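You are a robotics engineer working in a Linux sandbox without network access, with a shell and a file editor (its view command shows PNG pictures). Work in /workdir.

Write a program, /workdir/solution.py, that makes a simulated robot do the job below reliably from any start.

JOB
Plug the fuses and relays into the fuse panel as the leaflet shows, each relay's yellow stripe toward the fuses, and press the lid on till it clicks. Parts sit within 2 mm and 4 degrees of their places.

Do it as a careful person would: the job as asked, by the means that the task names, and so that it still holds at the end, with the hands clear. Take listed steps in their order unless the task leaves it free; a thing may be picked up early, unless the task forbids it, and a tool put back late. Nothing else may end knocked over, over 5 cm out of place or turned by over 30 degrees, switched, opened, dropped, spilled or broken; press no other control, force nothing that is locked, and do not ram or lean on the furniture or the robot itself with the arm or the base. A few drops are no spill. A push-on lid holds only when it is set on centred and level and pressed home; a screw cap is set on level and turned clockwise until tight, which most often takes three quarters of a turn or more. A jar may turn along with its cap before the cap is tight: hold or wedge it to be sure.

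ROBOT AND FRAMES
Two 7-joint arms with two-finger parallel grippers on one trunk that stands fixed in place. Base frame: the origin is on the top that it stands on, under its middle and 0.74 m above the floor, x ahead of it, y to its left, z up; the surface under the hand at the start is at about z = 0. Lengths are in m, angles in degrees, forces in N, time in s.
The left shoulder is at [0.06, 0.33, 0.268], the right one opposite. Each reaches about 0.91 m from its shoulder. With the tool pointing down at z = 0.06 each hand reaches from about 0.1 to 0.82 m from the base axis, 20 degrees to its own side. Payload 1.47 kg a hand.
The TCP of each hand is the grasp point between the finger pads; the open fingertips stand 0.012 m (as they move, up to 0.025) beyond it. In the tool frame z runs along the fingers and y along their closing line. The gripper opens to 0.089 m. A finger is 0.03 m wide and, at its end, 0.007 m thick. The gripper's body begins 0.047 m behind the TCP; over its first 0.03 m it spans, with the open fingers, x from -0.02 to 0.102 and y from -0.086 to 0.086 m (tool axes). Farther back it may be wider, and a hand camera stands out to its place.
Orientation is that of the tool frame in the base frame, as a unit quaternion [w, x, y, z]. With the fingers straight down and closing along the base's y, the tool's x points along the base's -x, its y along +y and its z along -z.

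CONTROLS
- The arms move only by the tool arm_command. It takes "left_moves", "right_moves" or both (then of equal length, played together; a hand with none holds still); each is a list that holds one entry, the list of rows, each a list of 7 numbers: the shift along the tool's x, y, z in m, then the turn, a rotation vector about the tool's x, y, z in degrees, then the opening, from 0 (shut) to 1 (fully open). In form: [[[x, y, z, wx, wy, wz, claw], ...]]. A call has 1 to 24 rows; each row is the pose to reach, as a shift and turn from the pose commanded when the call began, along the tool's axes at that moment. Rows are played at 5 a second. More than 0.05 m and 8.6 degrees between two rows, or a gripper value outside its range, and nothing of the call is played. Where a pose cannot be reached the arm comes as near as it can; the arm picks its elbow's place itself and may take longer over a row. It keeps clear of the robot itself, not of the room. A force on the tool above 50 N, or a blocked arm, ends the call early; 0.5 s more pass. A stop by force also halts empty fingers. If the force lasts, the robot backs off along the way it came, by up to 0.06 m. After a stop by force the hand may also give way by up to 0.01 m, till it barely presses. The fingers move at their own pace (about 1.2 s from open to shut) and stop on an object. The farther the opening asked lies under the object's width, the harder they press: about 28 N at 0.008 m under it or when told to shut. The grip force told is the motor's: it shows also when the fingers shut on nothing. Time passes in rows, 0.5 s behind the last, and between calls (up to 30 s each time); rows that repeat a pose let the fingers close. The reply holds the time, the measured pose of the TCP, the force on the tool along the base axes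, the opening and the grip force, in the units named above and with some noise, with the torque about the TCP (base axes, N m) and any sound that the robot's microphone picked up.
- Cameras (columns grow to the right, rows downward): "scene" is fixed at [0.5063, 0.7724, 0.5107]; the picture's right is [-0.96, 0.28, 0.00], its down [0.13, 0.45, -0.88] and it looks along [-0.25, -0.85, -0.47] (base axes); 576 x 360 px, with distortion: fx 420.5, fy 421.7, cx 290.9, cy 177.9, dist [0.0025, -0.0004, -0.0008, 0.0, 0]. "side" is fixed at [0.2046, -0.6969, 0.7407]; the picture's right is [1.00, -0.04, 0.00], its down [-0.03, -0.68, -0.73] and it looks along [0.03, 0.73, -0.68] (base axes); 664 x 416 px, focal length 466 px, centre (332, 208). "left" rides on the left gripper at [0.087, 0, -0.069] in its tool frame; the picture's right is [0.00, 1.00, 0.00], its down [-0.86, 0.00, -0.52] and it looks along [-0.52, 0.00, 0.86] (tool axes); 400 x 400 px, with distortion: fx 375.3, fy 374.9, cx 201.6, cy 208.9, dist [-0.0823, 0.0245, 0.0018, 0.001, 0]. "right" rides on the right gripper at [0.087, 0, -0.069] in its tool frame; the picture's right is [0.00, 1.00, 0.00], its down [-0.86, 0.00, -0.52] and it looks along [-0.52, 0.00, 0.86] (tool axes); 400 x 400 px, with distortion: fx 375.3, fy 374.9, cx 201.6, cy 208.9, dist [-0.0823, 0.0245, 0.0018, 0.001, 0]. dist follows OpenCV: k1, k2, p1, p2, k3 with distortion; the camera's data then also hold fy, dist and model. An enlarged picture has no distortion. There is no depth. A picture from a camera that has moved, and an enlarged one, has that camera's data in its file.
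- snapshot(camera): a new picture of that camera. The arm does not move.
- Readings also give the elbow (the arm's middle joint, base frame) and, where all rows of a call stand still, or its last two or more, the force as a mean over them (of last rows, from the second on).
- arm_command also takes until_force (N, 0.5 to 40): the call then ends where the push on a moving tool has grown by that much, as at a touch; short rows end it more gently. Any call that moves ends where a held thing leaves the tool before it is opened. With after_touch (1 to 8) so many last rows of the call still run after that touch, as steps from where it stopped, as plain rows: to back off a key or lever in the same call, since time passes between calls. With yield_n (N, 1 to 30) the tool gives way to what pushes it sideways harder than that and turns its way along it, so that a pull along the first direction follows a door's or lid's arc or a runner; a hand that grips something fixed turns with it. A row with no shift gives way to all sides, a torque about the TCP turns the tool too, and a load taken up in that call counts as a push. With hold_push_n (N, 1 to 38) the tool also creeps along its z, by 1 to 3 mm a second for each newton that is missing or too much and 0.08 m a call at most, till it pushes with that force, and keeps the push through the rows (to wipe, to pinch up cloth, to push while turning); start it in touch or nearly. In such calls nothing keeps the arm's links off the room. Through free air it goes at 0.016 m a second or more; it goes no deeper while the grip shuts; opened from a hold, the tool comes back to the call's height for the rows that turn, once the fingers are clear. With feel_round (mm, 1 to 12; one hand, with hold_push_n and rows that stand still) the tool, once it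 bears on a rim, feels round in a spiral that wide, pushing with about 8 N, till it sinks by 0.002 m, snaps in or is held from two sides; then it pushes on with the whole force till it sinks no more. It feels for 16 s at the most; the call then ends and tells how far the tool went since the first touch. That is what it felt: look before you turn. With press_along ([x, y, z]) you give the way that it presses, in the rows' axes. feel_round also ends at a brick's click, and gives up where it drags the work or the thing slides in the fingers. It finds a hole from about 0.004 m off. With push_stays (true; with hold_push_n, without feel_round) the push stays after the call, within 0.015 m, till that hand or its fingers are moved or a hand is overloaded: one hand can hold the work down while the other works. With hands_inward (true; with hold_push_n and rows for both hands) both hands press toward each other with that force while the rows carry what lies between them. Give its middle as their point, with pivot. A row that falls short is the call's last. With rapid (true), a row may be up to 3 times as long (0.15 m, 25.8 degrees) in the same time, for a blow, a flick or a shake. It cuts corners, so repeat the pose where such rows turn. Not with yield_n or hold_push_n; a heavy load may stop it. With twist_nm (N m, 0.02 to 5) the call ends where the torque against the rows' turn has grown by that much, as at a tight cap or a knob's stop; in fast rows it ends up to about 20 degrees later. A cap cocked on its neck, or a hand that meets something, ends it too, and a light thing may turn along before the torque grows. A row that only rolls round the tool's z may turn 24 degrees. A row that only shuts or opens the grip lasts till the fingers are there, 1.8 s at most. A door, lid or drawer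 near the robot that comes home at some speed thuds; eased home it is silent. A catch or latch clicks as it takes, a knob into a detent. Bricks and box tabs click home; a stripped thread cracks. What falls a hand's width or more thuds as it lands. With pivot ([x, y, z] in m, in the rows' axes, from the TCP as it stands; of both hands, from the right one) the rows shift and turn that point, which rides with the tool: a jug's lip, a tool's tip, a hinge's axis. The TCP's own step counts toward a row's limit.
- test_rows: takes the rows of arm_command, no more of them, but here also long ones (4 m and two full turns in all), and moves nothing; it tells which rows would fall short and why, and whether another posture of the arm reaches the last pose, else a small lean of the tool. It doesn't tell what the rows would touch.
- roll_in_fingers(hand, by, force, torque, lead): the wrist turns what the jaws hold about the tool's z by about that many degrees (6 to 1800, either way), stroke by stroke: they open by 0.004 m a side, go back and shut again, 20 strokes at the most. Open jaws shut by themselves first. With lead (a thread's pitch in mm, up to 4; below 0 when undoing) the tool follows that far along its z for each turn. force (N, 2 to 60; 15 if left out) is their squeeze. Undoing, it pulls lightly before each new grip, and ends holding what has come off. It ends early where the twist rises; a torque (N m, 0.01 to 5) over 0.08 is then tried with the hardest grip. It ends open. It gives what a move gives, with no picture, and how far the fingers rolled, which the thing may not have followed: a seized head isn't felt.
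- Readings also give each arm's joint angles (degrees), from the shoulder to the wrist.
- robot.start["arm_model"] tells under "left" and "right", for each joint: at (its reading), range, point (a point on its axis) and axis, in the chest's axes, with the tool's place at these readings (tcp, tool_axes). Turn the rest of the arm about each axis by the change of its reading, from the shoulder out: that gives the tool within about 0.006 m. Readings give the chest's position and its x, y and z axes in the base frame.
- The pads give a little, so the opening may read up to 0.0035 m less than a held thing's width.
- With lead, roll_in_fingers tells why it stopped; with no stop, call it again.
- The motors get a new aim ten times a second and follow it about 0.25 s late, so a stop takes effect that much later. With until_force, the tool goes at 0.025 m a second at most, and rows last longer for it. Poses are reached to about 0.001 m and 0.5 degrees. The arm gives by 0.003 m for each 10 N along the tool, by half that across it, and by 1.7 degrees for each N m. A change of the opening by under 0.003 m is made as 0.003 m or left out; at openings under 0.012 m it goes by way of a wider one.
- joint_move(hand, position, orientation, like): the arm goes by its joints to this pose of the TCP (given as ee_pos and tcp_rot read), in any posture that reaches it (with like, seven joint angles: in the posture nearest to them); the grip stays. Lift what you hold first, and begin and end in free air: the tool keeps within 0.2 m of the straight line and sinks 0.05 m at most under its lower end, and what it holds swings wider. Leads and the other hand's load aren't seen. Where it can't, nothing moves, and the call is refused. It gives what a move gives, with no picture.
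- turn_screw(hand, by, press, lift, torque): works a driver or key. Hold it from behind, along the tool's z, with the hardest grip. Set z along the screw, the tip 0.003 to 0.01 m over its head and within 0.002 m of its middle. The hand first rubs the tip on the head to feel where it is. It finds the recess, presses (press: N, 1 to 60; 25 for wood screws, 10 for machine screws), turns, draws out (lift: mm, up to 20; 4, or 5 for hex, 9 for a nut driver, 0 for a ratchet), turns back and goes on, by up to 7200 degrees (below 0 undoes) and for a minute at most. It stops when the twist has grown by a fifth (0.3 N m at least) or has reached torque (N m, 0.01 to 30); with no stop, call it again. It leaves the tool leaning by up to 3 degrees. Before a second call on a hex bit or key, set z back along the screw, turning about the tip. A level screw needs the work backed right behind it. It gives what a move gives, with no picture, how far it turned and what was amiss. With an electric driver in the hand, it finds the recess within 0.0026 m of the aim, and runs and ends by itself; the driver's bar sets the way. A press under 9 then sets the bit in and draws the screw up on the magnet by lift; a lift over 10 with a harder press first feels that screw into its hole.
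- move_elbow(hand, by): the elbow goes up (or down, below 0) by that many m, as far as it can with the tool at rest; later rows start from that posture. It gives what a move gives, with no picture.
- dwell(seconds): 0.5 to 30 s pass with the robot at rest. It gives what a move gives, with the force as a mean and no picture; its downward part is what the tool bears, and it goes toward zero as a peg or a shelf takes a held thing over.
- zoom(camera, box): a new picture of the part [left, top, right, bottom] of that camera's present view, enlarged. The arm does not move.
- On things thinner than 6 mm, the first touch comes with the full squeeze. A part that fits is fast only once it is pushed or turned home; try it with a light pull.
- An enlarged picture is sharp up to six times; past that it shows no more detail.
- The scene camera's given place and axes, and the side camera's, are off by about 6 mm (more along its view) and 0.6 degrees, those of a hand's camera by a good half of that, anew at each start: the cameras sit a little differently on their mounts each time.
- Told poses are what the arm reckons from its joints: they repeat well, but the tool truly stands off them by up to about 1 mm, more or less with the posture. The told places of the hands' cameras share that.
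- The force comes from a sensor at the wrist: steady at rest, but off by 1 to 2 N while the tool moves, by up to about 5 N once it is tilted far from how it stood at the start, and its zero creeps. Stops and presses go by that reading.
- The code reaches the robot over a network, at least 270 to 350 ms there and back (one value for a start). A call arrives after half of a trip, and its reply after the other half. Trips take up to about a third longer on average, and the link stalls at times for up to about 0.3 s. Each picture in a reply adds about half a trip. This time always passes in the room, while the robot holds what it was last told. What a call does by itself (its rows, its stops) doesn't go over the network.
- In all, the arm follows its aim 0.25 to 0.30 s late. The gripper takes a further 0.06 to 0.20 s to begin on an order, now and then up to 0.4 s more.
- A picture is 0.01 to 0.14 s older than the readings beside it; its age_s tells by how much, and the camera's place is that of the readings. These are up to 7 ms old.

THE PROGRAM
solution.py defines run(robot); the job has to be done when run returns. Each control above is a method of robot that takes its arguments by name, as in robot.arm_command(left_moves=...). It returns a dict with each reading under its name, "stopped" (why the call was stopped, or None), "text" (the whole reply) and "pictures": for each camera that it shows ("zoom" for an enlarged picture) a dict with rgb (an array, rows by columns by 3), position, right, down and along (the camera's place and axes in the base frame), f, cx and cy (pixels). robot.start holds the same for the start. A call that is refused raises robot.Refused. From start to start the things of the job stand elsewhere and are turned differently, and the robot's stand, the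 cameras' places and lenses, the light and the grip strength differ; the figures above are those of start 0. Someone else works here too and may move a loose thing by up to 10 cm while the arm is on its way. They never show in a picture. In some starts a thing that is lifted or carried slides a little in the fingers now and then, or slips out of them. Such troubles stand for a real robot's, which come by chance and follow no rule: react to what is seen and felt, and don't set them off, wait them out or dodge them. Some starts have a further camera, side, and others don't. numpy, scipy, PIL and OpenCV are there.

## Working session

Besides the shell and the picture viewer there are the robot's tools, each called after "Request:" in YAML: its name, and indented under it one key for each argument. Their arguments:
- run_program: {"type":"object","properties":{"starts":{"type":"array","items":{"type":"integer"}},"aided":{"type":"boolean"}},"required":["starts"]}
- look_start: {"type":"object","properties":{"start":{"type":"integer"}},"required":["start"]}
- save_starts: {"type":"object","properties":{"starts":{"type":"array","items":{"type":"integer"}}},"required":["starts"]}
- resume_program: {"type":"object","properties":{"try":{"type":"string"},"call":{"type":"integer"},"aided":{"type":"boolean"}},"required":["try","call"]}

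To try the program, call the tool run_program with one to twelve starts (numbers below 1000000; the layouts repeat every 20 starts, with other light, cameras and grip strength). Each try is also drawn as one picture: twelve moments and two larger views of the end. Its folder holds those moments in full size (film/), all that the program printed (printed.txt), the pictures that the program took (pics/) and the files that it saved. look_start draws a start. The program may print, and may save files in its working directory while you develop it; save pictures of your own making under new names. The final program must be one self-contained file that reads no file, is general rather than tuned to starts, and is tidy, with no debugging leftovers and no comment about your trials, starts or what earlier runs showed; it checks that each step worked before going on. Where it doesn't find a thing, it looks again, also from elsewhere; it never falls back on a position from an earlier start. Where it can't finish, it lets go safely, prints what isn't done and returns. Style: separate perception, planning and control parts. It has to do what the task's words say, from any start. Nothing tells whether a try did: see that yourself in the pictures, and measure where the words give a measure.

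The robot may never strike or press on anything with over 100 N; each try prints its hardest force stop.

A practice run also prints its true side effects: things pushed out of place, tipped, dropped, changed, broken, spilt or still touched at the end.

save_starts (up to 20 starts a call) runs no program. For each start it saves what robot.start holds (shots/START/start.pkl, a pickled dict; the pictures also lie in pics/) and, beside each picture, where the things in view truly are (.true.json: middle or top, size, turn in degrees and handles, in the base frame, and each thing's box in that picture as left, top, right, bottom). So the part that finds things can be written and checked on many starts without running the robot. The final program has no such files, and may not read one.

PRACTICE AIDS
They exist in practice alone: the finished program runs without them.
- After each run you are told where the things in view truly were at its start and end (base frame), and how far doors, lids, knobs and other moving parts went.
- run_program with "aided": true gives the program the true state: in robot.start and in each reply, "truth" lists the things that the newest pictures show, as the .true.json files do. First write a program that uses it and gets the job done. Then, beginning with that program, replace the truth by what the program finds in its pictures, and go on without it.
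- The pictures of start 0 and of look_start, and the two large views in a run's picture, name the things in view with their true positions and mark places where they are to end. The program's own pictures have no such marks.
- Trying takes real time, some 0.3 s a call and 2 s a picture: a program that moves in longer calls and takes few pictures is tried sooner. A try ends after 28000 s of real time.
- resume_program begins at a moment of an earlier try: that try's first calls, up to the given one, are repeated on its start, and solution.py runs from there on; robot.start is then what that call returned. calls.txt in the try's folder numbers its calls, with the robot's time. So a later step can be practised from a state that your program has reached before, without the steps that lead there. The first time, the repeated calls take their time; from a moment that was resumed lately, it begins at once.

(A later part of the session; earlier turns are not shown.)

Request:
run_program:
  starts: [72,77]
  aided: true

```text
start 72: the program ran to its end; ended at 2368 s after 907 calls; force stops 0; side effects: none; picture: runs/019_start72/film.png
truly, at the start (base frame, m): maxi fuse middle [0.433, 0.248, 0.004], turned 126.0 degrees; maxi fuse middle [0.232, 0.241, 0.004], turned 131.0 degrees; maxi fuse middle [0.324, -0.18, 0.008], turned -27.0 degrees; maxi fuse middle [0.413, 0.094, 0.004], turned -74.0 degrees; maxi fuse middle [0.395, 0.167, 0.004], turned 130.0 degrees; maxi fuse middle [0.202, -0.086, 0.004], turned 97.0 degrees; plug-in relay middle [0.422, -0.291, 0.014], turned -89.0 degrees; plug-in relay middle [0.453, -0.193, 0.014], turned -71.0 degrees; plug-in relay middle [0.139, -0.033, 0.014], turned 173.0 degrees; plug-in relay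 middle [0.2, -0.401, 0.014], turned -144.0 degrees; fuse panel lid middle [0.436, -0.045, 0.031], turned -91.0 degrees; fuse leaflet middle [0.635, -0.068, 0.133], turned -90.0 degrees
truly, at the end (base frame, m): maxi fuse middle [0.291, -0.222, 0.024], turned -76.0 degrees; maxi fuse middle [0.347, -0.316, 0.024], turned -92.0 degrees; maxi fuse middle [0.332, -0.17, 0.005], turned -11.0 degrees; maxi fuse middle [0.301, 0.128, 0.024], turned -151.0 degrees; maxi fuse middle [0.395, 0.167, 0.004], turned 130.0 degrees; maxi fuse middle [0.294, 0.081, 0.005], turned 144.0 degrees; plug-in relay middle [0.364, 0.081, 0.014], turned 28.0 degrees; plug-in relay middle [0.435, -0.266, 0.014], turned -122.0 degrees; plug-in relay middle [0.334, 0.02, 0.043], turned -90.0 degrees; plug-in relay middle [0.328, -0.174, 0.028], turned 113.0 degrees; fuse panel lid middle [0.436, -0.045, 0.031], turned -91.0 degrees; trailer hub middle [0.29, 0.585, 0.03], turned -90.0 degrees; fuse leaflet middle [0.635, -0.068, 0.133], turned -90.0 degrees
drops 7
found [('F', 296, -217, 24), ('R', 329, -174, 23), ('F', 344, -311, 24), ('F', 307, 129, 23), ('R', 362, 87, 14), ('F', 290, 85, 5), ('F', 391, 172, 5), ('R', 434, -271, 14), ('F', 439, -48, 69)]
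clear the fuse was not between the fingers
clear the fuse was not between the fingers
Traceback (most recent call last):
  File "solution.py", line 1692, in travel
    if not arm.swing(over, self.scene.fixtures()):
           ~~~~~~~~~^^^^^^^^^^^^^^^^^^^^^^^^^^^^^
  File "solution.py", line 1620, in swing
    self.note(self.robot.joint_move(hand=self.side, position=told[:3, 3].tolist(),
              ~~~~~~~~~~~~~~~~~~~~~^^^^^^^^^^^^^^^^^^^^^^^^^^^^^^^^^^^^^^^^^^^^^^^
  File "solution.py", line 2487, in g
    if _state.get('n',0)>MAXCALLS or time.time()-_T0>MAXREAL: raise SystemError('dev limit')
                                                              ^^^^^^^^^^^^^^^^^^^^^^^^^^^^^^
SystemError: dev limit
left ['R1', 'R2', 'R3', 'R4', 'F1', 'F2', 'F3', 'F4', 'F5', 'F6', 'lid'] calls 907 pics 438 t 2367.6 cpu 815

start 77: the program ran to its end; ended at 1148 s after 508 calls; force stops 0; side effects: none; picture: runs/019_start77/film.png
truly, at the start (base frame, m): maxi fuse middle [0.125, 0.175, 0.004], turned -14.0 degrees; maxi fuse middle [0.119, 0.059, 0.004], turned 28.0 degrees; maxi fuse middle [0.204, 0.128, 0.004], turned -11.0 degrees; maxi fuse middle [0.236, 0.071, 0.004], turned -78.0 degrees; maxi fuse middle [0.232, -0.005, 0.004], turned -60.0 degrees; maxi fuse middle [0.309, 0.427, 0.004], turned 7.0 degrees; plug-in relay middle [0.417, -0.111, 0.014], turned 19.0 degrees; plug-in relay middle [0.212, -0.092, 0.014], turned -85.0 degrees; plug-in relay middle [0.457, -0.202, 0.014], turned -131.0 degrees; plug-in relay middle [0.479, -0.102, 0.014], turned 151.0 degrees; fuse panel lid middle [0.435, 0.066, 0.031], turned 88.0 degrees; fuse leaflet middle [0.644, 0.05, 0.133], turned -90.0 degrees
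truly, at the end (base frame, m): maxi fuse middle [0.135, -0.124, 0.004], turned 49.0 degrees; maxi fuse middle [0.223, -0.09, 0.004], turned -1.0 degrees; maxi fuse middle [0.169, 0.057, 0.004], turned -115.0 degrees; maxi fuse middle [0.364, 0.407, 0.004], turned 103.0 degrees; maxi fuse middle [0.291, -0.306, 0.004], turned -82.0 degrees; plug-in relay middle [0.334, 0.073, 0.043], turned -90.0 degrees; plug-in relay middle [0.171, -0.051, 0.014], turned -20.0 degrees; plug-in relay middle [0.334, 0.12, 0.043], turned -90.0 degrees; plug-in relay middle [0.208, 0.195, 0.014], turned 123.0 degrees; fuse panel lid middle [0.436, 0.066, 0.031], turned 88.0 degrees; trailer hub middle [0.29, 0.685, 0.03], turned -90.0 degrees
drops 7
found [('F', 522, 135, 5), ('F', 138, -119, 5), ('F', 327, 45, 41), ('F', 295, -90, 4), ('F', 339, 180, 5), ('R', 213, 199, 15), ('F', 235, -10, 5), ('R', 65, -42, 14)]
cleared; missing 0 0
left ['R1', 'R2', 'R3', 'R4', 'F1', 'F2', 'F3', 'F4', 'F5', 'F6', 'lid'] calls 508 pics 158 t 1148.0 cpu 179
```

```bash
cd /workdir && wc -l src/*.py dev/*.py && cat mk.sh && ls
```

```text
   182 src/10_geometry.py
    69 src/20_shapes.py
    47 src/22_kinds.py
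    93 src/30_view.py
    94 src/32_panel.py
   149 src/34_fit.py
   196 src/36_parts.py
   120 src/37_fixtures.py
   131 src/40_scene.py
    57 src/50_kinematics.py
    47 src/52_assign.py
   227 src/54_grasps.py
    51 src/56_views.py
   175 src/70_arm.py
    70 src/72_cell.py
   255 src/74_scout.py
   176 src/76_handling.py
   165 src/78_fitting.py
    72 src/80_job.py
    33 dev/base.py
    20 dev/cam.py
    56 dev/collect.py
    19 dev/e1.py
    19 dev/e2.py
    38 dev/e3.py
    29 dev/e4.py
    46 dev/e5.py
    33 dev/e6.py
     4 dev/ed.py
    99 dev/hook.py
    22 dev/ins.py
    28 dev/kin.py
    49 dev/load.py
    27 dev/pan.py
    46 dev/scatter.py
    34 dev/stress.py
    27 dev/util.py
  3005 total
#!/bin/bash
# mk.sh [extra files]: build solution.py from the modules
cd /workdir; for f in src/[1-8]*.py "$@"; do cat $f; echo; done | cat -s > /dev/null
python3 - "$@" <<'PY'
import sys,glob
fs=sorted(glob.glob('src/[1-8]*.py'))+sys.argv[1:]
open('solution.py','w').write('\n\n\n'.join(open(f).read().strip('\n') for f in fs)+'\n')
PY
python3 -m py_compile solution.py && wc -l solution.py
__pycache__
dev
mk.sh
pics
runs
shots
solution.py
src
start0
tmp
```

```bash
cd /workdir && cat src/10_geometry.py src/20_shapes.py src/22_kinds.py src/30_view.py
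```

```text
"""Plug the relays and fuses into the fuse panel as the leaflet shows and press the lid on.

The parts lie on their sides. One hand picks a part up by the pin end of its body, the other
takes it over by its head, holds it over its socket and presses it home. All places come from the
hand cameras, which are first calibrated on the slots of the panel.

The file has five parts: geometry, shapes, perception, planning and control; the job is last.
Lengths are in metres, angles in degrees, and a pose is a 4 x 4 matrix.
"""
import functools
import itertools
from dataclasses import dataclass, field, replace

import cv2
import numpy as np
from scipy.optimize import least_squares, linear_sum_assignment
from scipy.spatial.transform import Rotation

# --------------------------------------------------------------------------------------------------
# Geometry
# --------------------------------------------------------------------------------------------------

X, Y, Z = np.eye(3)
MM = 0.001
inverse = np.linalg.inv
length = np.linalg.norm


def pose_of(rotation=np.eye(3), origin=(0, 0, 0)):
    pose = np.eye(4)
    pose[:3, :3], pose[:3, 3] = rotation, origin
    return pose


def shift(vector):
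    return pose_of(origin=vector)


def turn(axis, degrees):
    return pose_of(Rotation.from_rotvec(np.radians(degrees) * np.asarray(axis)).as_matrix())


def frame(x_axis, z_axis, origin=(0, 0, 0)):
    return pose_of(np.c_[x_axis, np.cross(z_axis, x_axis), z_axis], origin)


def upright(origin, yaw):
    return shift(origin) @ turn(Z, yaw)


def placed(pose, origin):
    """The same orientation at another origin."""
    return pose_of(pose[:3, :3], origin)


def apply(pose, points):
    return np.asarray(points) @ pose[:3, :3].T + pose[:3, 3]


def step_pose(step):
    """The pose for a shift and a rotation vector (six numbers)."""
    return pose_of(Rotation.from_rotvec(np.radians(step[3:])).as_matrix(), step[:3])


def step_between(start, end):
    """The shift and rotation vector that lead from one pose to another, in the first one's axes."""
    relative = inverse(start) @ end
    return np.r_[relative[:3, 3], np.degrees(Rotation.from_matrix(relative[:3, :3]).as_rotvec())]


def gap_between(one, other):
    """Distance and angle between two poses."""
    step = step_between(one, other)
    return length(step[:3]), length(step[3:])


def is_near(one, other, reach, angle):
    distance, turned = gap_between(one, other)
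    return distance < reach and turned < angle


def bearing_of(vector):
    return np.degrees(np.arctan2(vector[1], vector[0]))


def yaw_of(pose):
    return bearing_of(pose[:3, 0])


def angle_between(one, other):
    return np.degrees(np.arctan2(length(np.cross(one, other)), np.dot(one, other)))


def turn_toward(one, other, limit=180):
    """The shortest turn that takes one direction to another, or at most so far toward it."""
    axis = np.cross(one, other)
    return turn(axis / (length(axis) + 1e-12), min(angle_between(one, other), limit))


def about(point, rotation):
    return shift(point) @ rotation @ shift(-point)


def grid(*axes):
    """All combinations of the given coordinates, as an array of points."""
    return np.stack(np.meshgrid(*axes, indexing="ij"), -1)


def level_offsets(reach, pitch, heights=(0,)):
    steps = np.arange(-reach, reach + pitch / 2, pitch)
    return grid(steps, steps, heights).reshape(-1, 3)


def all_turns(span, pitch=13):
    """Orientations about a pitch apart, for a thing that looks the same when rolled by the span."""
    count = round(4 * np.pi / np.radians(pitch) ** 2)
    return [turn(Z, 137.508 * k) @ turn(Y, np.degrees(np.arccos(1 - (2 * k + 1) / count))) @ turn(Z, roll)
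            for k in range(count) for roll in range(0, span, pitch)]


class Box:
    def __init__(self, size, centre=(0, 0, 0), pose=np.eye(4)):
        self.half = np.asarray(size, float) / 2
        self.pose = pose @ shift(centre)
        self.top = self.pose[2, 3] + abs(self.pose[2, :3]) @ self.half

    def moved(self, pose):
        return Box(2 * self.half, pose=pose @ self.pose)

    def grown(self, margin):
        return Box(2 * (self.half + margin), pose=self.pose)

    def local(self, points):
        return (points - self.pose[:3, 3]) @ self.pose[:3, :3]

    def corners(self):
        return apply(self.pose, grid(*[(-h, h) for h in self.half]).reshape(-1, 3))

    def surface(self, spacing):
        """Points spread over all six faces."""
        axes = [np.linspace(-h, h, int(np.ceil(2 * h / spacing)) + 1) for h in self.half]
        points = grid(*axes).reshape(-1, 3)
        return apply(self.pose, points[(abs(points) > self.half - 1e-9).any(1)])

    def distance(self, points):
        """Signed distance of points from the surface."""
        out = abs(self.local(points)) - self.half
        return length(np.maximum(out, 0), axis=-1) + np.minimum(out.max(-1), 0)

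    def hides(self, eye, points):
        """Which points lie in or behind the box as seen from the eye."""
        start = self.local(eye)
        way = self.local(points) - start + 1e-12
        half = self.half - 0.05 * MM
        one, other = (-half - start) / way, (half - start) / way
        enter, leave = np.minimum(one, other).max(-1), np.maximum(one, other).min(-1)
        return (enter < leave) & (enter < 1) & (leave > 0)


class Column:
    """An upright cylinder that stands on the table."""

    def __init__(self, x, y, radius, top):
        self.axis, self.radius, self.top = np.array([x, y]), radius, top

    def distance(self, points):
        out = length(points[..., :2] - self.axis, axis=-1) - self.radius
        up = points[..., 2] - self.top
        return np.hypot(np.maximum(out, 0), np.maximum(up, 0)) + np.minimum(np.maximum(out, up), 0)

    def hides(self, eye, points):
        along = np.linspace(0, 1, 24)[:, None, None]
        return (self.distance(points + along * (eye - points)) < 0).any(0)


def clearance(things, points, enough=0.03):
    """The least distance of the points from the things, as far as that is less than enough."""
    for thing in things:
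        low = points[points[:, 2] < thing.top + enough]
        if len(low):
            enough = min(enough, thing.distance(low).min())
    return enough
# --------------------------------------------------------------------------------------------------
# Shapes
# --------------------------------------------------------------------------------------------------

# The panel's frame lies in the middle of its top, x from the fuses toward the relays.
PANEL_HEIGHT = 0.037
SOCKETS = {f"R{k + 1}": np.array([0.0238, 0.06975 - 0.0465 * k, 0]) for k in range(4)}
SOCKETS.update({f"F{k + 1}": np.array([-0.0243, 0.0775 - 0.031 * k, 0]) for k in range(6)})
PIN_OFFSET = 0.0083
# The white frames round the slots of a socket: x, y and the size along x and y.
SLOT_FRAMES = {
    "F": [(-PIN_OFFSET, 0, 0.0106, 0.004), (PIN_OFFSET, 0, 0.0106, 0.004)],
    "R": [(-PIN_OFFSET, 0, 0.009, 0.004), (0, -PIN_OFFSET, 0.009, 0.004),
          (0, PIN_OFFSET, 0.009, 0.004), (PIN_OFFSET, 0, 0.004, 0.009)]}
SLOTS = np.array([np.r_[place[:2], 0, 0] + slot
                  for name, place in SOCKETS.items() for slot in SLOT_FRAMES[name[0]]])

PANEL_SIZE = np.array([0.110, 0.204])
PANEL_BOXES = [Box((*PANEL_SIZE, 0.027), (0, 0, -0.0235)), Box((0.100, 0.194, 0.010), (0, 0, -0.005)),
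               Box((0.023, 0.248, 0.004), (0, 0, -0.035)), Box((0.010, 0.238, 0.007), (0, 0, -0.0335))]
# An empty wooden tray stands off each end of the panel, at about this offset.
TRAY = Box((0.112, 0.112, 0.022), (0, 0, 0.011))
TRAY_OFFSET = np.array([0.005, 0.215, -PANEL_HEIGHT])

# The lid's frame lies in the middle of its rim, y along its length.
LID_SHELL = Box((*PANEL_SIZE, 0.044), (0, 0, 0.022))
LID_HANDLE = Box((0.0118, 0.058, 0.017), (0, 0, 0.0525))
LID_SEAT = shift(-0.010 * Z)

# The leaflet's frame lies in the middle of its lower edge, x up its slanted face.
LEAFLET_SIZE = np.array([0.303, 0.420])
LEAFLET_SLANT = turn(Y, -61)
LEAFLET_STAND = Box((*LEAFLET_SIZE, 0.2), (LEAFLET_SIZE[0] / 2, 0, -0.098))

# The camera post between the arms and the arms' own pedestals.
ROBOT_BODY = [Column(0, 0, 0.053, 0.08), Box((0.203, 0.060, 0.04), (-0.0285, 0, 0.095)),
              Column(-0.01, 0, 0.026, 0.8), Column(0.06, 0.33, 0.066, 0.34), Column(0.06, -0.33, 0.066, 0.34)]

FULL_OPENING = 0.089
PAD_HALF_WIDTH = 0.015
TOOL_DOWN = turn(Y, 180)


def finger_reach(opening):
    """How far the fingertips stand beyond the tool's centre point."""
    return float(np.interp(opening, (0.025, 0.04, 0.06, FULL_OPENING), (0.025, 0.024, 0.021, 0.012)))


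def finger_boxes(opening):
    tip, inner = finger_reach(opening), opening / 2
    return [Box(size, (0, side * (inner + out), tip - back))
            for side in (-1, 1)
            for size, out, back in (((0.030, 0.007, 0.042), 0.0035, 0.021),
                                    ((0.022, 0.006, 0.035), 0.010, 0.0285),
                                    ((0.024, 0.022, 0.030), 0.011, 0.052))]


def palm_boxes(opening):
    """The knuckles, the gripper's body, the box on its back and the camera."""
    return [Box((0.024, opening + 0.104, 0.040), (0, 0, -0.055)), Box((0.080, 0.116, 0.2), (0, 0, -0.146)),
            Box((0.030, 0.040, 0.045), (-0.047, 0, -0.102)), Box((0.075, 0.050, 0.060), (0.075, 0, -0.09))]


@functools.cache
def hand_points(opening_mm):
    """Points on the surface of a hand, in its tool frame."""
    return np.concatenate([box.surface(5 * MM) for box in finger_boxes(opening_mm * MM)]
                          + [box.surface(20 * MM) for box in palm_boxes(opening_mm * MM)])

class Kind:
    """A fuse or a relay. Its frame lies in the face with the pins, z along them.

    The x axis runs along a fuse's width, and from a relay's stripe to its crosswise pin.
    """

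    def __init__(self, name, letter, size, pin_length, pins, rests):
        self.name, self.letter, self.size, self.pin_length = name, letter, np.array(size), pin_length
        self.body = Box(size, (0, 0, -size[2] / 2))
        self.pins = [Box((a, b, pin_length), (x, y, pin_length / 2)) for x, y, a, b in pins]
        self.boxes = [self.body, *self.pins]
        self.middle = self.body.pose[:3, 3]
        self.corners = np.concatenate([box.corners() for box in self.boxes])
        self.surface = np.concatenate([box.surface(3 * MM) for box in self.boxes])
        self.rests = rests

    def resting(self, rest, place, yaw):
        """The pose in which it rests on a level surface with the middle of its body over a place."""
        pose = turn(Z, yaw) @ rest
        low = apply(pose, self.corners)[:, 2].min()
        return shift(place - np.r_[apply(pose, self.middle)[:2], low]) @ pose

    def levelled(self, pose):
        """The nearest pose in which it rests on the table."""
        axis = pose[:3, abs(pose[2, :3]).argmax()]
        rest = placed(turn_toward(axis * np.sign(axis[2]), Z) @ pose, (0, 0, 0))
        return self.resting(rest, apply(pose, self.middle) * [1, 1, 0], 0)

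    def sides_up(self):
        """Its directions that point up when it lies flat."""
        return [X, -X, Y, -Y] if self.size[0] == self.size[1] else [Y, -Y]

    def flat_side(self, pose):
        """The direction of the side that points up if it lies flat in this pose, or else None."""
        sides = (pose[:3, :3] @ side for side in self.sides_up())
        return next((side for side in sides if angle_between(side, Z) < 5), None)


FLAT, ON_EDGE = frame(Y, X), frame(Z, X)
PINS_UP, PINS_DOWN = np.eye(4), frame(X, -Z)
FUSE = Kind("fuse", "F", (0.0293, 0.0089, 0.0216), 0.0127,
            [(-PIN_OFFSET, 0, 0.008, 0.0008), (PIN_OFFSET, 0, 0.008, 0.0008)],
            [(FLAT, 360), (ON_EDGE, 360), (PINS_UP, 180)])
RELAY = Kind("relay", "R", (0.028, 0.028, 0.025), 0.012,
             [(-PIN_OFFSET, 0, 0.0063, 0.0008), (0, -PIN_OFFSET, 0.0063, 0.0008),
              (0, PIN_OFFSET, 0.0063, 0.0008), (PIN_OFFSET, 0, 0.0008, 0.0063)],
             [(FLAT, 360), (PINS_UP, 90), (PINS_DOWN, 90)])
# --------------------------------------------------------------------------------------------------
# Perception: cameras
# --------------------------------------------------------------------------------------------------


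class View:
    """One picture with the pose and the lens of its camera."""

    def __init__(self, picture, world=np.eye(4), mount=np.eye(4)):
        axes = np.array([picture["right"], picture["down"], picture["along"]]).T
        self.told = pose_of(Rotation.from_matrix(axes).as_matrix(), picture["position"])
        self.pose = world @ self.told @ mount
        self.rgb = picture["rgb"]
        self.focal = np.array([picture["f"], picture.get("fy", picture["f"])])
        self.centre = np.array([picture["cx"], picture["cy"]]) - 0.5
        self.distortion = np.array(picture.get("dist", np.zeros(5)), float)
        self.size = np.array(self.rgb.shape[1::-1])
        self.blockers = []

    @property
    def eye(self):
        return self.pose[:3, 3]

    def project(self, points):
        local = (np.asarray(points) - self.eye) @ self.pose[:3, :3]
        flat = np.clip(local[..., :2] / np.maximum(local[..., 2:], MM), -1.5, 1.5)
        if self.distortion.any():
            k1, k2, p1, p2, k3 = self.distortion
            x, y = flat[..., 0], flat[..., 1]
            r = x * x + y * y
            swell = 1 + r * (k1 + r * (k2 + r * k3))
            flat = np.stack([x * swell + 2 * p1 * x * y + p2 * (r + 2 * x * x),
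                             y * swell + 2 * p2 * x * y + p1 * (r + 2 * y * y)], -1)
        return flat * self.focal + self.centre

    def rays(self, pixels):
        lens = np.array([[self.focal[0], 0, self.centre[0]], [0, self.focal[1], self.centre[1]],
                         [0, 0, 1]])
        flat = cv2.undistortPoints(np.array(pixels, float).reshape(-1, 1, 2), lens, self.distortion)
        return np.c_[flat[:, 0], np.ones(len(flat))] @ self.pose[:3, :3].T

    def at_height(self, pixels, height):
        """Where the rays through the pixels meet a level plane."""
        rays = self.rays(pixels)
        return self.eye + rays * ((height - self.eye[2]) / rays[:, 2:])

    def pixels_per_metre(self, point):
        return self.focal[0] / ((point - self.eye) @ self.pose[:3, 2])

    def frames(self, points, border=2):
        pixels = self.project(points)
        return ((pixels > border) & (pixels < self.size - 1 - border)).all(-1)

    def shows(self, points):
        """Which points are in the picture and not behind anything known."""
        shown = self.frames(points)
        for blocker in self.blockers:
            shown &= ~blocker.hides(self.eye, points)
        return shown

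    def sample(self, points, image=None):
        """The picture's values at a two-dimensional array of points."""
        return read_pixels(self.rgb if image is None else image, self.project(points))

    def grey(self):
        return cv2.cvtColor(self.rgb, cv2.COLOR_RGB2GRAY).astype(np.float32)


def read_pixels(image, pixels):
    return cv2.remap(image, pixels.astype(np.float32), None, cv2.INTER_LINEAR,
                     borderMode=cv2.BORDER_REPLICATE)


def blur(image, sigma):
    return cv2.GaussianBlur(image, (0, 0), sigma)


def plane_grid(pose, reach_x, reach_y, pitch):
    """Points on the x-y plane of a pose, with its origin in the very middle."""
    nx, ny = round(reach_x / pitch), round(reach_y / pitch)
    return apply(pose, grid(np.arange(-nx, nx + 1) * pitch, np.arange(-ny, ny + 1) * pitch, [0])[:, :, 0])


def peak_of(scores):
    """The highest score and its offset from the middle of the array, finer than one cell."""
    index = np.array(np.unravel_index(scores.argmax(), scores.shape))
    offset = index - (np.array(scores.shape) - 1) / 2
    for axis, unit in enumerate(np.eye(2, dtype=int)):
        if 0 < index[axis] < scores.shape[axis] - 1:
            before, at, after = (scores[tuple(index + k * unit)] for k in (-1, 0, 1))
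            offset[axis] += (before - after) / (2 * (before - 2 * at + after) - 1e-9)
    return scores.max(), offset
```

```bash
cd /workdir && cat src/32_panel.py src/34_fit.py src/36_parts.py
```

```text
# --------------------------------------------------------------------------------------------------
# Perception: the panel and the calibration of the hand cameras
# --------------------------------------------------------------------------------------------------


def draw_frames(points, slots, line):
    """How the white frames of the slots look at points of the panel's top."""
    drawing = np.zeros(points.shape[:2], np.float32)
    for slot in slots:
        off = (abs(points[..., :2] - slot[:2]) - slot[2:] / 2).max(-1)
        drawing += np.exp(-(off / line) ** 2)
    return drawing


def match_panel(view, guesses, reach):
    """The pose near one of the guesses at which the pattern of slots fits best, and how well."""
    grey = np.log(view.grey() + 10)
    pattern = draw_frames(plane_grid(np.eye(4), 0.040, 0.086, MM), SLOTS, 1.1 * MM)
    pattern -= blur(pattern, 3)
    best = (-1, None)
    for guess in guesses:
        top = view.sample(plane_grid(guess, 0.040 + reach, 0.086 + reach, MM), grey)
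        lines = np.tanh((top - blur(top, 3)) / 0.15)
        score, offset = peak_of(cv2.matchTemplate(lines, pattern, cv2.TM_CCORR))
        score /= abs(pattern).sum()
        if score > best[0]:
            best = (score, guess @ shift(np.r_[offset * MM, 0]))
    return best


def find_panel(view):
    """The panel's rough pose from a picture taken high above it, or None."""
    guesses = [upright(np.r_[view.eye[:2], PANEL_HEIGHT + depth * MM], yaw)
               for depth in range(-21, 22, 7) for yaw in range(-24, 25, 2)]
    score, panel = match_panel(view, guesses, 0.17)
    return placed(panel, np.r_[panel[:2, 3], PANEL_HEIGHT]) if score > 0.3 else None


def match_slots(view, panel, reach=2 * MM, pitch=0.2 * MM):
    """The slots that are seen near their expected places: their numbers and pixels."""
    grey = view.grey()
    numbers, pixels = [], []
    for number, slot in enumerate(SLOTS):
        place = panel @ shift(np.r_[slot[:2], 0])
        half = slot[2:] / 2 + 1.4 * MM
        if not view.shows(Box(np.r_[2 * half, 0], pose=place).corners()).all():
            continue
        pattern = draw_frames(plane_grid(np.eye(4), *half, pitch), [slot * [0, 0, 1, 1]], 0.6 * MM)
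        patch = view.sample(plane_grid(place, *(half + reach), pitch), grey)
        score, offset = peak_of(cv2.matchTemplate(patch, pattern, cv2.TM_CCOEFF_NORMED))
        if score > 0.5 and abs(offset * pitch).max() < reach - pitch:
            numbers.append(number)
            pixels.append(view.project(apply(place, np.r_[offset * pitch, 0])))
    return np.array(numbers, int), np.array(pixels)


def fit_mount(sightings, panel):
    """How a hand camera truly sits on its mount, and where its arm reckons the panel to be.

    A sighting is a view with the numbers and pixels of its slots. The misfit is in metres.
    """
    def unpack(x):
        return step_pose(x[:6]), panel @ upright(x[6:9], x[9])

    def misfit(x):
        mount, fitted = unpack(x)
        rows = []
        for view, numbers, pixels in sightings:
            view.pose = view.told @ mount
            slots = apply(fitted, SLOTS[numbers, :3] * [1, 1, 0])
            rows.append((view.project(slots) - pixels) / view.pixels_per_metre(fitted[:3, 3]))
        return np.concatenate(rows).ravel()

    scale = np.array([MM] * 3 + [0.2] * 3 + [MM] * 3 + [0.2])
    fit = least_squares(misfit, np.zeros(10), x_scale=scale, loss="soft_l1", f_scale=0.3 * MM)
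    return (*unpack(fit.x), np.sqrt(np.mean(fit.fun ** 2)))


def calibrate(views, panel):
    """A camera's mount and the panel's pose from several close views of it, or None."""
    sightings = []
    for view in views:
        guesses = [shift(depth * MM * view.pose[:3, 2]) @ panel @ turn(Z, yaw)
                   for depth in range(-24, 25, 4) for yaw in range(-3, 4)]
        sightings.append((view, *match_slots(view, match_panel(view, guesses, 0.025)[1])))
    for _ in range(2):
        sightings = [sighting for sighting in sightings if len(sighting[1]) > 0.6 * len(SLOTS)]
        if len(sightings) < 4:
            return None
        mount, panel, misfit = fit_mount(sightings, panel)
        for view in views:
            view.pose = view.told @ mount
        sightings = [(view, *match_slots(view, panel)) for view in views]
    return (mount, panel) if misfit < 0.5 * MM else None
# --------------------------------------------------------------------------------------------------
# Perception: fitting the edges of a known shape to pictures
# --------------------------------------------------------------------------------------------------

DIRECTIONS = 8
OPPONENT = np.array([[0.25, 0.25, 0.25], [0.7, -0.7, 0], [0.35, 0.35, -0.7]], np.float32)


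def tones_of(rgb):
    """Colours as lightness and two hues, scaled so that hue counts for more than shadows."""
    return np.log(rgb.astype(np.float32) + 20) @ OPPONENT.T


class EdgePicture:
    """A view prepared for finding edges near a place."""

    def __init__(self, view, place):
        self.view = view
        self.per_mm = view.pixels_per_metre(np.asarray(place)) * MM
        tones = blur(tones_of(view.rgb), max(0.7, 0.25 * self.per_mm))
        self.slopes = [slope * self.per_mm for slope in np.gradient(tones, axis=(1, 0))]
        self.faint = 0.03 + 1.5 * np.median(length(self.slopes[0], axis=-1))

    def clearness(self, slope):
        """From 0 for no edge to 1 for a clear one."""
        return slope ** 2 / (slope ** 2 + (2 * self.faint) ** 2)

    def evidence(self, reach):
        """For each direction, how clear the best edge within reach of each pixel is."""
        size = 2 * round(reach / MM * self.per_mm) + 1
        disc = cv2.getStructuringElement(cv2.MORPH_ELLIPSE, (size, size))
        across = [length(np.cos(a) * self.slopes[1] - np.sin(a) * self.slopes[0], axis=-1)
                  for a in np.arange(DIRECTIONS) * np.pi / DIRECTIONS]
        maps = [np.maximum(across[k] - 1.5 * across[k - DIRECTIONS // 2], 0) for k in range(DIRECTIONS)]
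        return np.array([blur(cv2.dilate(self.clearness(m), disc), size / 4) for m in maps])

    def profiles(self, points, tangents, normals, offsets):
        """How steeply the picture changes across edges, at offsets from each of their points."""
        lines = points[:, None] + offsets[:, None] * normals[:, None]
        pixels = self.view.project(lines)
        along = self.view.project(points + MM * tangents) - self.view.project(points)
        along /= length(along, axis=1, keepdims=True) + 1e-9
        du, dv = (read_pixels(slope, pixels) for slope in self.slopes)
        cos, sin = along[:, 0, None, None], along[:, 1, None, None]
        return np.maximum(length(cos * dv - sin * du, axis=-1)
                          - 1.5 * length(cos * du + sin * dv, axis=-1), 0)


class Outline:
    """The edges of some boxes as rows of points. Of a thin box only the silhouette counts."""

    def __init__(self, boxes, spacing=2 * MM):
        self.boxes = boxes
        rows = []
        for box in boxes:
            axes = box.pose[:3, :3].T
            for k, one, other in itertools.product(range(3), (-1, 1), (-1, 1)):
                i, j = (k + 1) % 3, (k + 2) % 3
                count = min(int(2 * box.half[k] / spacing), 30)
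                for along in (np.arange(count) + 0.5 - count / 2) / (count + 0.5) * 2 * box.half[k]:
                    point = (box.pose[:3, 3] + along * axes[k] + one * box.half[i] * axes[i]
                             + other * box.half[j] * axes[j])
                    rows.append([*point, *axes[k], *one * axes[i], *other * axes[j],
                                 0.3 * (box.half.min() > MM)])
        rows = np.array(rows)
        self.points, self.tangents, self.crease_weight = rows[:, :3], rows[:, 3:6], rows[:, 12]
        self.faces = rows[:, 6:12].reshape(-1, 2, 3)

    def turned_to(self, view, pose):
        """The edge points that face a camera: places, tangents, normals in the picture, weights."""
        eye = apply(inverse(pose), view.eye)
        sight = eye - self.points
        facing = np.einsum("nkd,nd->nk", self.faces, sight) > 0
        weights = np.where(facing.all(1), self.crease_weight, facing.any(1))
        keep = np.flatnonzero(weights)
        for box in self.boxes:
            keep = keep[~box.hides(eye, self.points[keep])]
        normals = np.cross(self.tangents[keep], sight[keep]) / length(sight[keep], axis=1)[:, None]
        foreshortening = length(normals, axis=1) + 1e-9
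        rotation = pose[:3, :3].T
        return (apply(pose, self.points[keep]), self.tangents[keep] @ rotation,
                normals @ rotation / foreshortening[:, None], weights[keep] * foreshortening)

    def seen(self, view, pose):
        """The same, without what lies out of the picture or behind other things."""
        edges = self.turned_to(view, pose)
        shown = view.shows(edges[0])
        return [column[shown] for column in edges]


def search(outline, pictures, poses, offsets, count, reach=1.2 * MM):
    """The best few of the given poses, each moved by the offset that suits it best."""
    evidence = [picture.evidence(reach) for picture in pictures]
    found = []
    for pose in poses:
        scores = np.zeros(len(offsets))
        for picture, maps in zip(pictures, evidence):
            view = picture.view
            points, tangents, _, weights = outline.turned_to(view, pose)
            pixels = view.project(points)
            along = view.project(points + MM * tangents) - pixels
            bins = np.round(np.arctan2(along[:, 1], along[:, 0]) / np.pi * DIRECTIONS).astype(int)
            middle = points.mean(0)
            moves = view.project(middle + offsets) - view.project(middle)
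            cells, steps = (np.round(values).astype(int) @ [1, view.size[0]] for values in (pixels, moves))
            cells += bins % DIRECTIONS * view.size.prod()
            shares = weights * view.frames(points, -view.size[0] / 10) / weights.sum()
            scores += maps.take(cells + steps[:, None], mode="clip") @ shares
        found.append((scores.max(), shift(offsets[scores.argmax()]) @ pose))
    return [pose for _, pose in sorted(found, key=lambda entry: -entry[0])[:count]]


def refine(outline, pictures, pose, slack, windows=(2, 1.5, 1.2, 0.9, 0.7, 0.5, 0.5)):
    """Draw a pose onto the edges in the pictures.

    The slack tells how far it may plausibly move along and about its own axes.
    """
    start = pose
    for window in windows:
        offsets = np.linspace(-2.5, 2.5, 31) * window * MM
        stiffness = np.diag(1 / np.square(slack))
        pull = stiffness @ -step_between(start, pose)
        for picture in pictures:
            points, tangents, normals, weights = outline.seen(picture.view, pose)
            if not len(points):
                continue
            slopes = picture.profiles(points, tangents, normals, offsets)
            nearness = np.exp(-0.5 * (offsets / (window * MM)) ** 2)
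            votes = (slopes * nearness ** 0.5) ** 4 + 1e-12
            gaps = votes @ offsets / votes.sum(1)
            weights = weights * picture.clearness((slopes * nearness).max(1)) / (0.8 * MM) ** 2
            weights /= 1 + (gaps / (window * MM)) ** 2
            ways = normals @ pose[:3, :3]
            rows = np.c_[ways, np.radians(np.cross(apply(inverse(pose), points), ways))]
            stiffness += rows.T @ (rows * weights[:, None])
            pull += rows.T @ (weights * gaps)
        pose = pose @ step_pose(np.linalg.solve(stiffness, pull))
    return pose


def agreement(outline, picture, pose):
    """The share of the outline that the picture bears out, and the share of it that is in view."""
    points, tangents, normals, weights = outline.seen(picture.view, pose)
    if not len(points):
        return 0.0, 0.0
    slopes = picture.profiles(points, tangents, normals, np.linspace(-0.4, 0.4, 5) * MM)
    whole = outline.turned_to(picture.view, pose)[3].sum()
    return picture.clearness(slopes.max(1)) @ weights / weights.sum(), weights.sum() / whole

# --------------------------------------------------------------------------------------------------
# Perception: the loose parts
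# --------------------------------------------------------------------------------------------------


@dataclass(eq=False)
class Patch:
    """An evenly coloured, roughly oblong area of a picture."""
    strength: float
    pixel: np.ndarray
    tone: np.ndarray
    heading: np.ndarray


def find_patches(view, height, short, long):
    """Patches that stand out from the table and whose sides lie in two ranges, strongest first."""
    scale = view.pixels_per_metre(view.at_height([view.centre], height)[0])
    tones = blur(tones_of(view.rgb), 0.8)
    slope = length(np.concatenate(np.gradient(tones, axis=(0, 1)), -1), axis=-1)
    table = np.median(tones.reshape(-1, 3), axis=0)
    patches = []
    for level in np.geomspace(0.2, 0.015, 12):
        _, labels, stats, middles = cv2.connectedComponentsWithStats(
            (slope < level).astype(np.uint8), connectivity=4)
        areas = stats[:, 4] / scale ** 2
        for label in np.flatnonzero((areas > 110 * MM ** 2) & (areas < short[1] * long[1])):
            left, top, width, tall, _ = stats[label]
            window = np.s_[top:top + tall, left:left + width]
            inside = labels[window] == label
            corners = cv2.boxPoints(cv2.minAreaRect(np.argwhere(inside.T)))
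            edges = sorted(np.diff(corners[:3], axis=0), key=length)
            sides = (length(edges, axis=1) + 1) / scale
            fullness = areas[label] / sides.prod()
            if fullness > 0.62 and short[0] < sides[0] < short[1] and long[0] < sides[1] < long[1]:
                tone = np.median(tones[window][inside], axis=0)
                contrast = min(length((tone - table) * [0.4, 1, 1]), 0.4)
                patches.append(Patch(contrast * level ** 0.5 * fullness, middles[label], tone, edges[1]))
    kept = []
    for patch in sorted(patches, key=lambda patch: -patch.strength):
        if all(length(patch.pixel - other.pixel) > 0.016 * scale for other in kept):
            kept.append(patch)
    return kept


def changed_patches(patches, view, before):
    """The patches that differ from an earlier view, if that was taken from the same place."""
    if before is None or not is_near(view.pose, before.pose, 0.01, 2):
        return []
    pixels = grid(*map(np.arange, view.size)).transpose(1, 0, 2)
    points = view.at_height(pixels.reshape(-1, 2), 0.02).reshape(*pixels.shape[:2], 3)
    apart = blur(tones_of(view.rgb) - tones_of(before.sample(points)), 1)
    apart = length(apart - np.median(apart, axis=(0, 1)), axis=-1)
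    apart = cv2.morphologyEx(apart, cv2.MORPH_OPEN, np.ones((5, 5)))
    return [patch for patch in patches if apart[round(patch.pixel[1]), round(patch.pixel[0])] > 0.1]


OUTLINES = {kind: Outline(kind.boxes) for kind in (FUSE, RELAY)}
# How far a thing may be off a guess, along and about x, y and z.
LOOSE = np.array([5 * MM] * 3 + [8] * 3)
STANDING = np.array([5 * MM, 5 * MM, 0.5 * MM, 0.2, 0.2, 5])
SLIDING = np.array([3 * MM, 0.4 * MM, 3 * MM, 0.05, 0.3, 0.05])
PIVOTING = np.array([3 * MM, 0.4 * MM, 3 * MM, 0.05, 6, 0.05])


def own_slack(slack, pose):
    """The same slack in the axes of a pose."""
    return np.sqrt(np.square(slack).reshape(2, 3) @ pose[:3, :3] ** 2).ravel()


def rate_part(kind, pictures, pose):
    """How well the pictures bear a part out; what is hidden counts a little against it."""
    rates, shares = np.array([agreement(OUTLINES[kind], picture, pose) for picture in pictures]).T
    return rates @ shares / max(shares.sum(), 0.7)


def best_fit(kind, pictures, roughs, slack, supports):
    """The best of some rough poses once they are refined: how well it fits, the kind and the pose."""
    poses = [refine(OUTLINES[kind], pictures, rough @ turn(Z, roll), slack)
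             for rough in roughs for roll in range(0, 360 if kind is RELAY else 1, 90)]
    return max(((rate_part(kind, pictures, pose) - oddness(kind, pose, supports, len(pictures)), kind, pose)
                for pose in poses), key=lambda fit: fit[0])


def oddness(kind, pose, supports, views):
    """How much it speaks against a pose that the part would be inside something, or on nothing."""
    points = apply(pose, kind.surface)
    gap = clearance(supports, points, points[:, 2].min())
    return max(0, abs(gap) - (4 * MM if views > 1 else 8 * MM)) / 0.02


def fit_part(views, place, supports):
    """The part that rests level near a place: how well it fits, its kind and its pose.

    A fit at the rim of the searched area is searched round once more.
    """
    pictures = [EdgePicture(view, place) for view in views]
    offsets = level_offsets(0.016, 2 * MM, (0, 4 * MM))
    slack = LOOSE if len(views) > 1 else LOOSE * [1, 1, 1, 0.5, 0.5, 0.5]
    fits = []
    for _ in range(2):
        for kind in (FUSE, RELAY):
            poses = [kind.resting(rest, place, yaw) for rest, span in kind.rests for yaw in range(0, span, 10)]
            fits.append(best_fit(kind, pictures, search(OUTLINES[kind], pictures, poses, offsets, 4), slack, supports))
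        score, kind, pose = max(fits, key=lambda fit: fit[0])
        off = (apply(pose, kind.middle) - place) * [1, 1, 0]
        if score < 0.45 or abs(off).max() < 0.012:
            break
        place = place + off
    return score, kind, pose


def fit_tumbled(views, place, kind, supports):
    """A part that has come to lie near a place in any way at all: how well it fits, its kind and its pose."""
    middles = place * [1, 1, 0] + level_offsets(0.021, 3 * MM, np.arange(0.005, 0.09, 3 * MM))
    gaps = np.min([middles[:, 2], *(thing.distance(middles) for thing in supports)], 0)
    middles = middles[(gaps > kind.body.half.min() - 3 * MM) & (gaps < length(kind.body.half) + 3 * MM)]
    if not len(middles):
        return 0, kind, shift(place)
    centre = middles.mean(0)
    pictures = [EdgePicture(view, centre) for view in views]
    poses = [shift(centre) @ turned @ shift(-kind.middle) for turned in all_turns(90 if kind is RELAY else 180)]
    roughs = search(OUTLINES[kind], pictures, poses, middles - centre, 24, reach=1.5 * MM)
    return best_fit(kind, pictures, roughs, LOOSE, supports)


def fit_anyhow(views, place, kinds, supports):
    """A part near a place: resting level if that fits very well, else in whatever way fits best."""
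    fits = [fit_part(views, place, supports)]
    if fits[0][0] < 0.78:
        fits += [fit_tumbled(views, place, kind, supports) for kind in kinds]
    return max(fits, key=lambda fit: fit[0])


def refit_part(views, kind, pose, level):
    """A closer fit near a known pose, on the table if it is level: how well it fits and the pose."""
    middle = apply(pose, kind.middle)
    pictures = [EdgePicture(view, middle) for view in views]
    pose = kind.levelled(pose) if level else pose
    slack = own_slack(STANDING if level else LOOSE / 6, pose)
    turned = [about(middle, turn(Z, yaw)) @ pose for yaw in range(-9, 10, 3)]
    fits = [refine(OUTLINES[kind], pictures, rough, slack) for rough in
            [pose, *search(OUTLINES[kind], pictures, turned, level_offsets(8 * MM, MM), 2)]]
    return max(((rate_part(kind, pictures, fit), fit) for fit in fits), key=lambda entry: entry[0])


def fit_held(views, kind, tcp, in_hand):
    """How a part sits in a hand, in which it may have slid: how well that fits and the pose.

    It counts as having pivoted between the pads only if that fits clearly better.
    """
    def best(angles, slack):
        turned = [tcp @ about(middle, turn(Y, angle)) @ in_hand for angle in angles]
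        fits = [refine(OUTLINES[kind], pictures, rough, own_slack(slack, in_hand)) for rough in
                [tcp @ in_hand, *search(OUTLINES[kind], pictures, turned, offsets, 3)]]
        return max(((rate_part(kind, pictures, fit), inverse(tcp) @ fit) for fit in fits),
                   key=lambda entry: entry[0])

    pictures = [EdgePicture(view, apply(tcp @ in_hand, kind.middle)) for view in views]
    middle = apply(in_hand, kind.middle)
    offsets = level_offsets(0.010, MM) @ tcp[:3, [0, 2, 1]].T
    straight, pivoted = best([0], SLIDING), best(range(-24, 25, 4), PIVOTING)
    return pivoted if pivoted[0] > straight[0] + 0.04 else straight


def face_points(pose, reach_x, reach_y):
    return plane_grid(pose, reach_x, reach_y, MM).reshape(-1, 3)


def colour_at(view, points, percentile=50):
    return np.percentile(view.sample(points[None])[0], percentile, axis=0)


def sample_colour(view, kind, pose):
    """The colour of a part's upper face and the brightness of the table round it, or None."""
    body = kind.body.moved(pose)
    axis = abs(pose[2, :3]).argmax()
    local = grid(*[[np.sign(pose[2, k]) * half] if k == axis else np.linspace(-1, 1, 9) * (half - 2 * MM)
                   for k, half in enumerate(body.half)])
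    face = apply(body.pose, local.reshape(-1, 3))
    ring = level_offsets(0.039, 3 * MM) + body.pose[:3, 3] * [1, 1, 0]
    ring = ring[view.shows(ring) & (body.distance(ring) > 8 * MM) & ~body.hides(view.eye, ring)]
    if view.shows(face).mean() < 0.9 or len(ring) < 30:
        return None
    return colour_at(view, face), colour_at(view, ring, 65)[1]


def find_stripe(view, pose):
    """A relay's pose, turned about its pins so that the stripe is on its -x side, or None."""
    turned = [pose @ turn(Z, roll) for roll in range(0, 360, 90)]
    yellow = []
    for guess in turned:
        points = face_points(guess @ shift((-0.0098, 0, -RELAY.size[2])), MM, 0.004)
        red, green, blue = colour_at(view, points) + 20
        yellow.append(np.log(min(red, green) / blue))
    second, first = np.sort(yellow)[-2:]
    return turned[np.argmax(yellow)] if first - second > 0.15 else None
```

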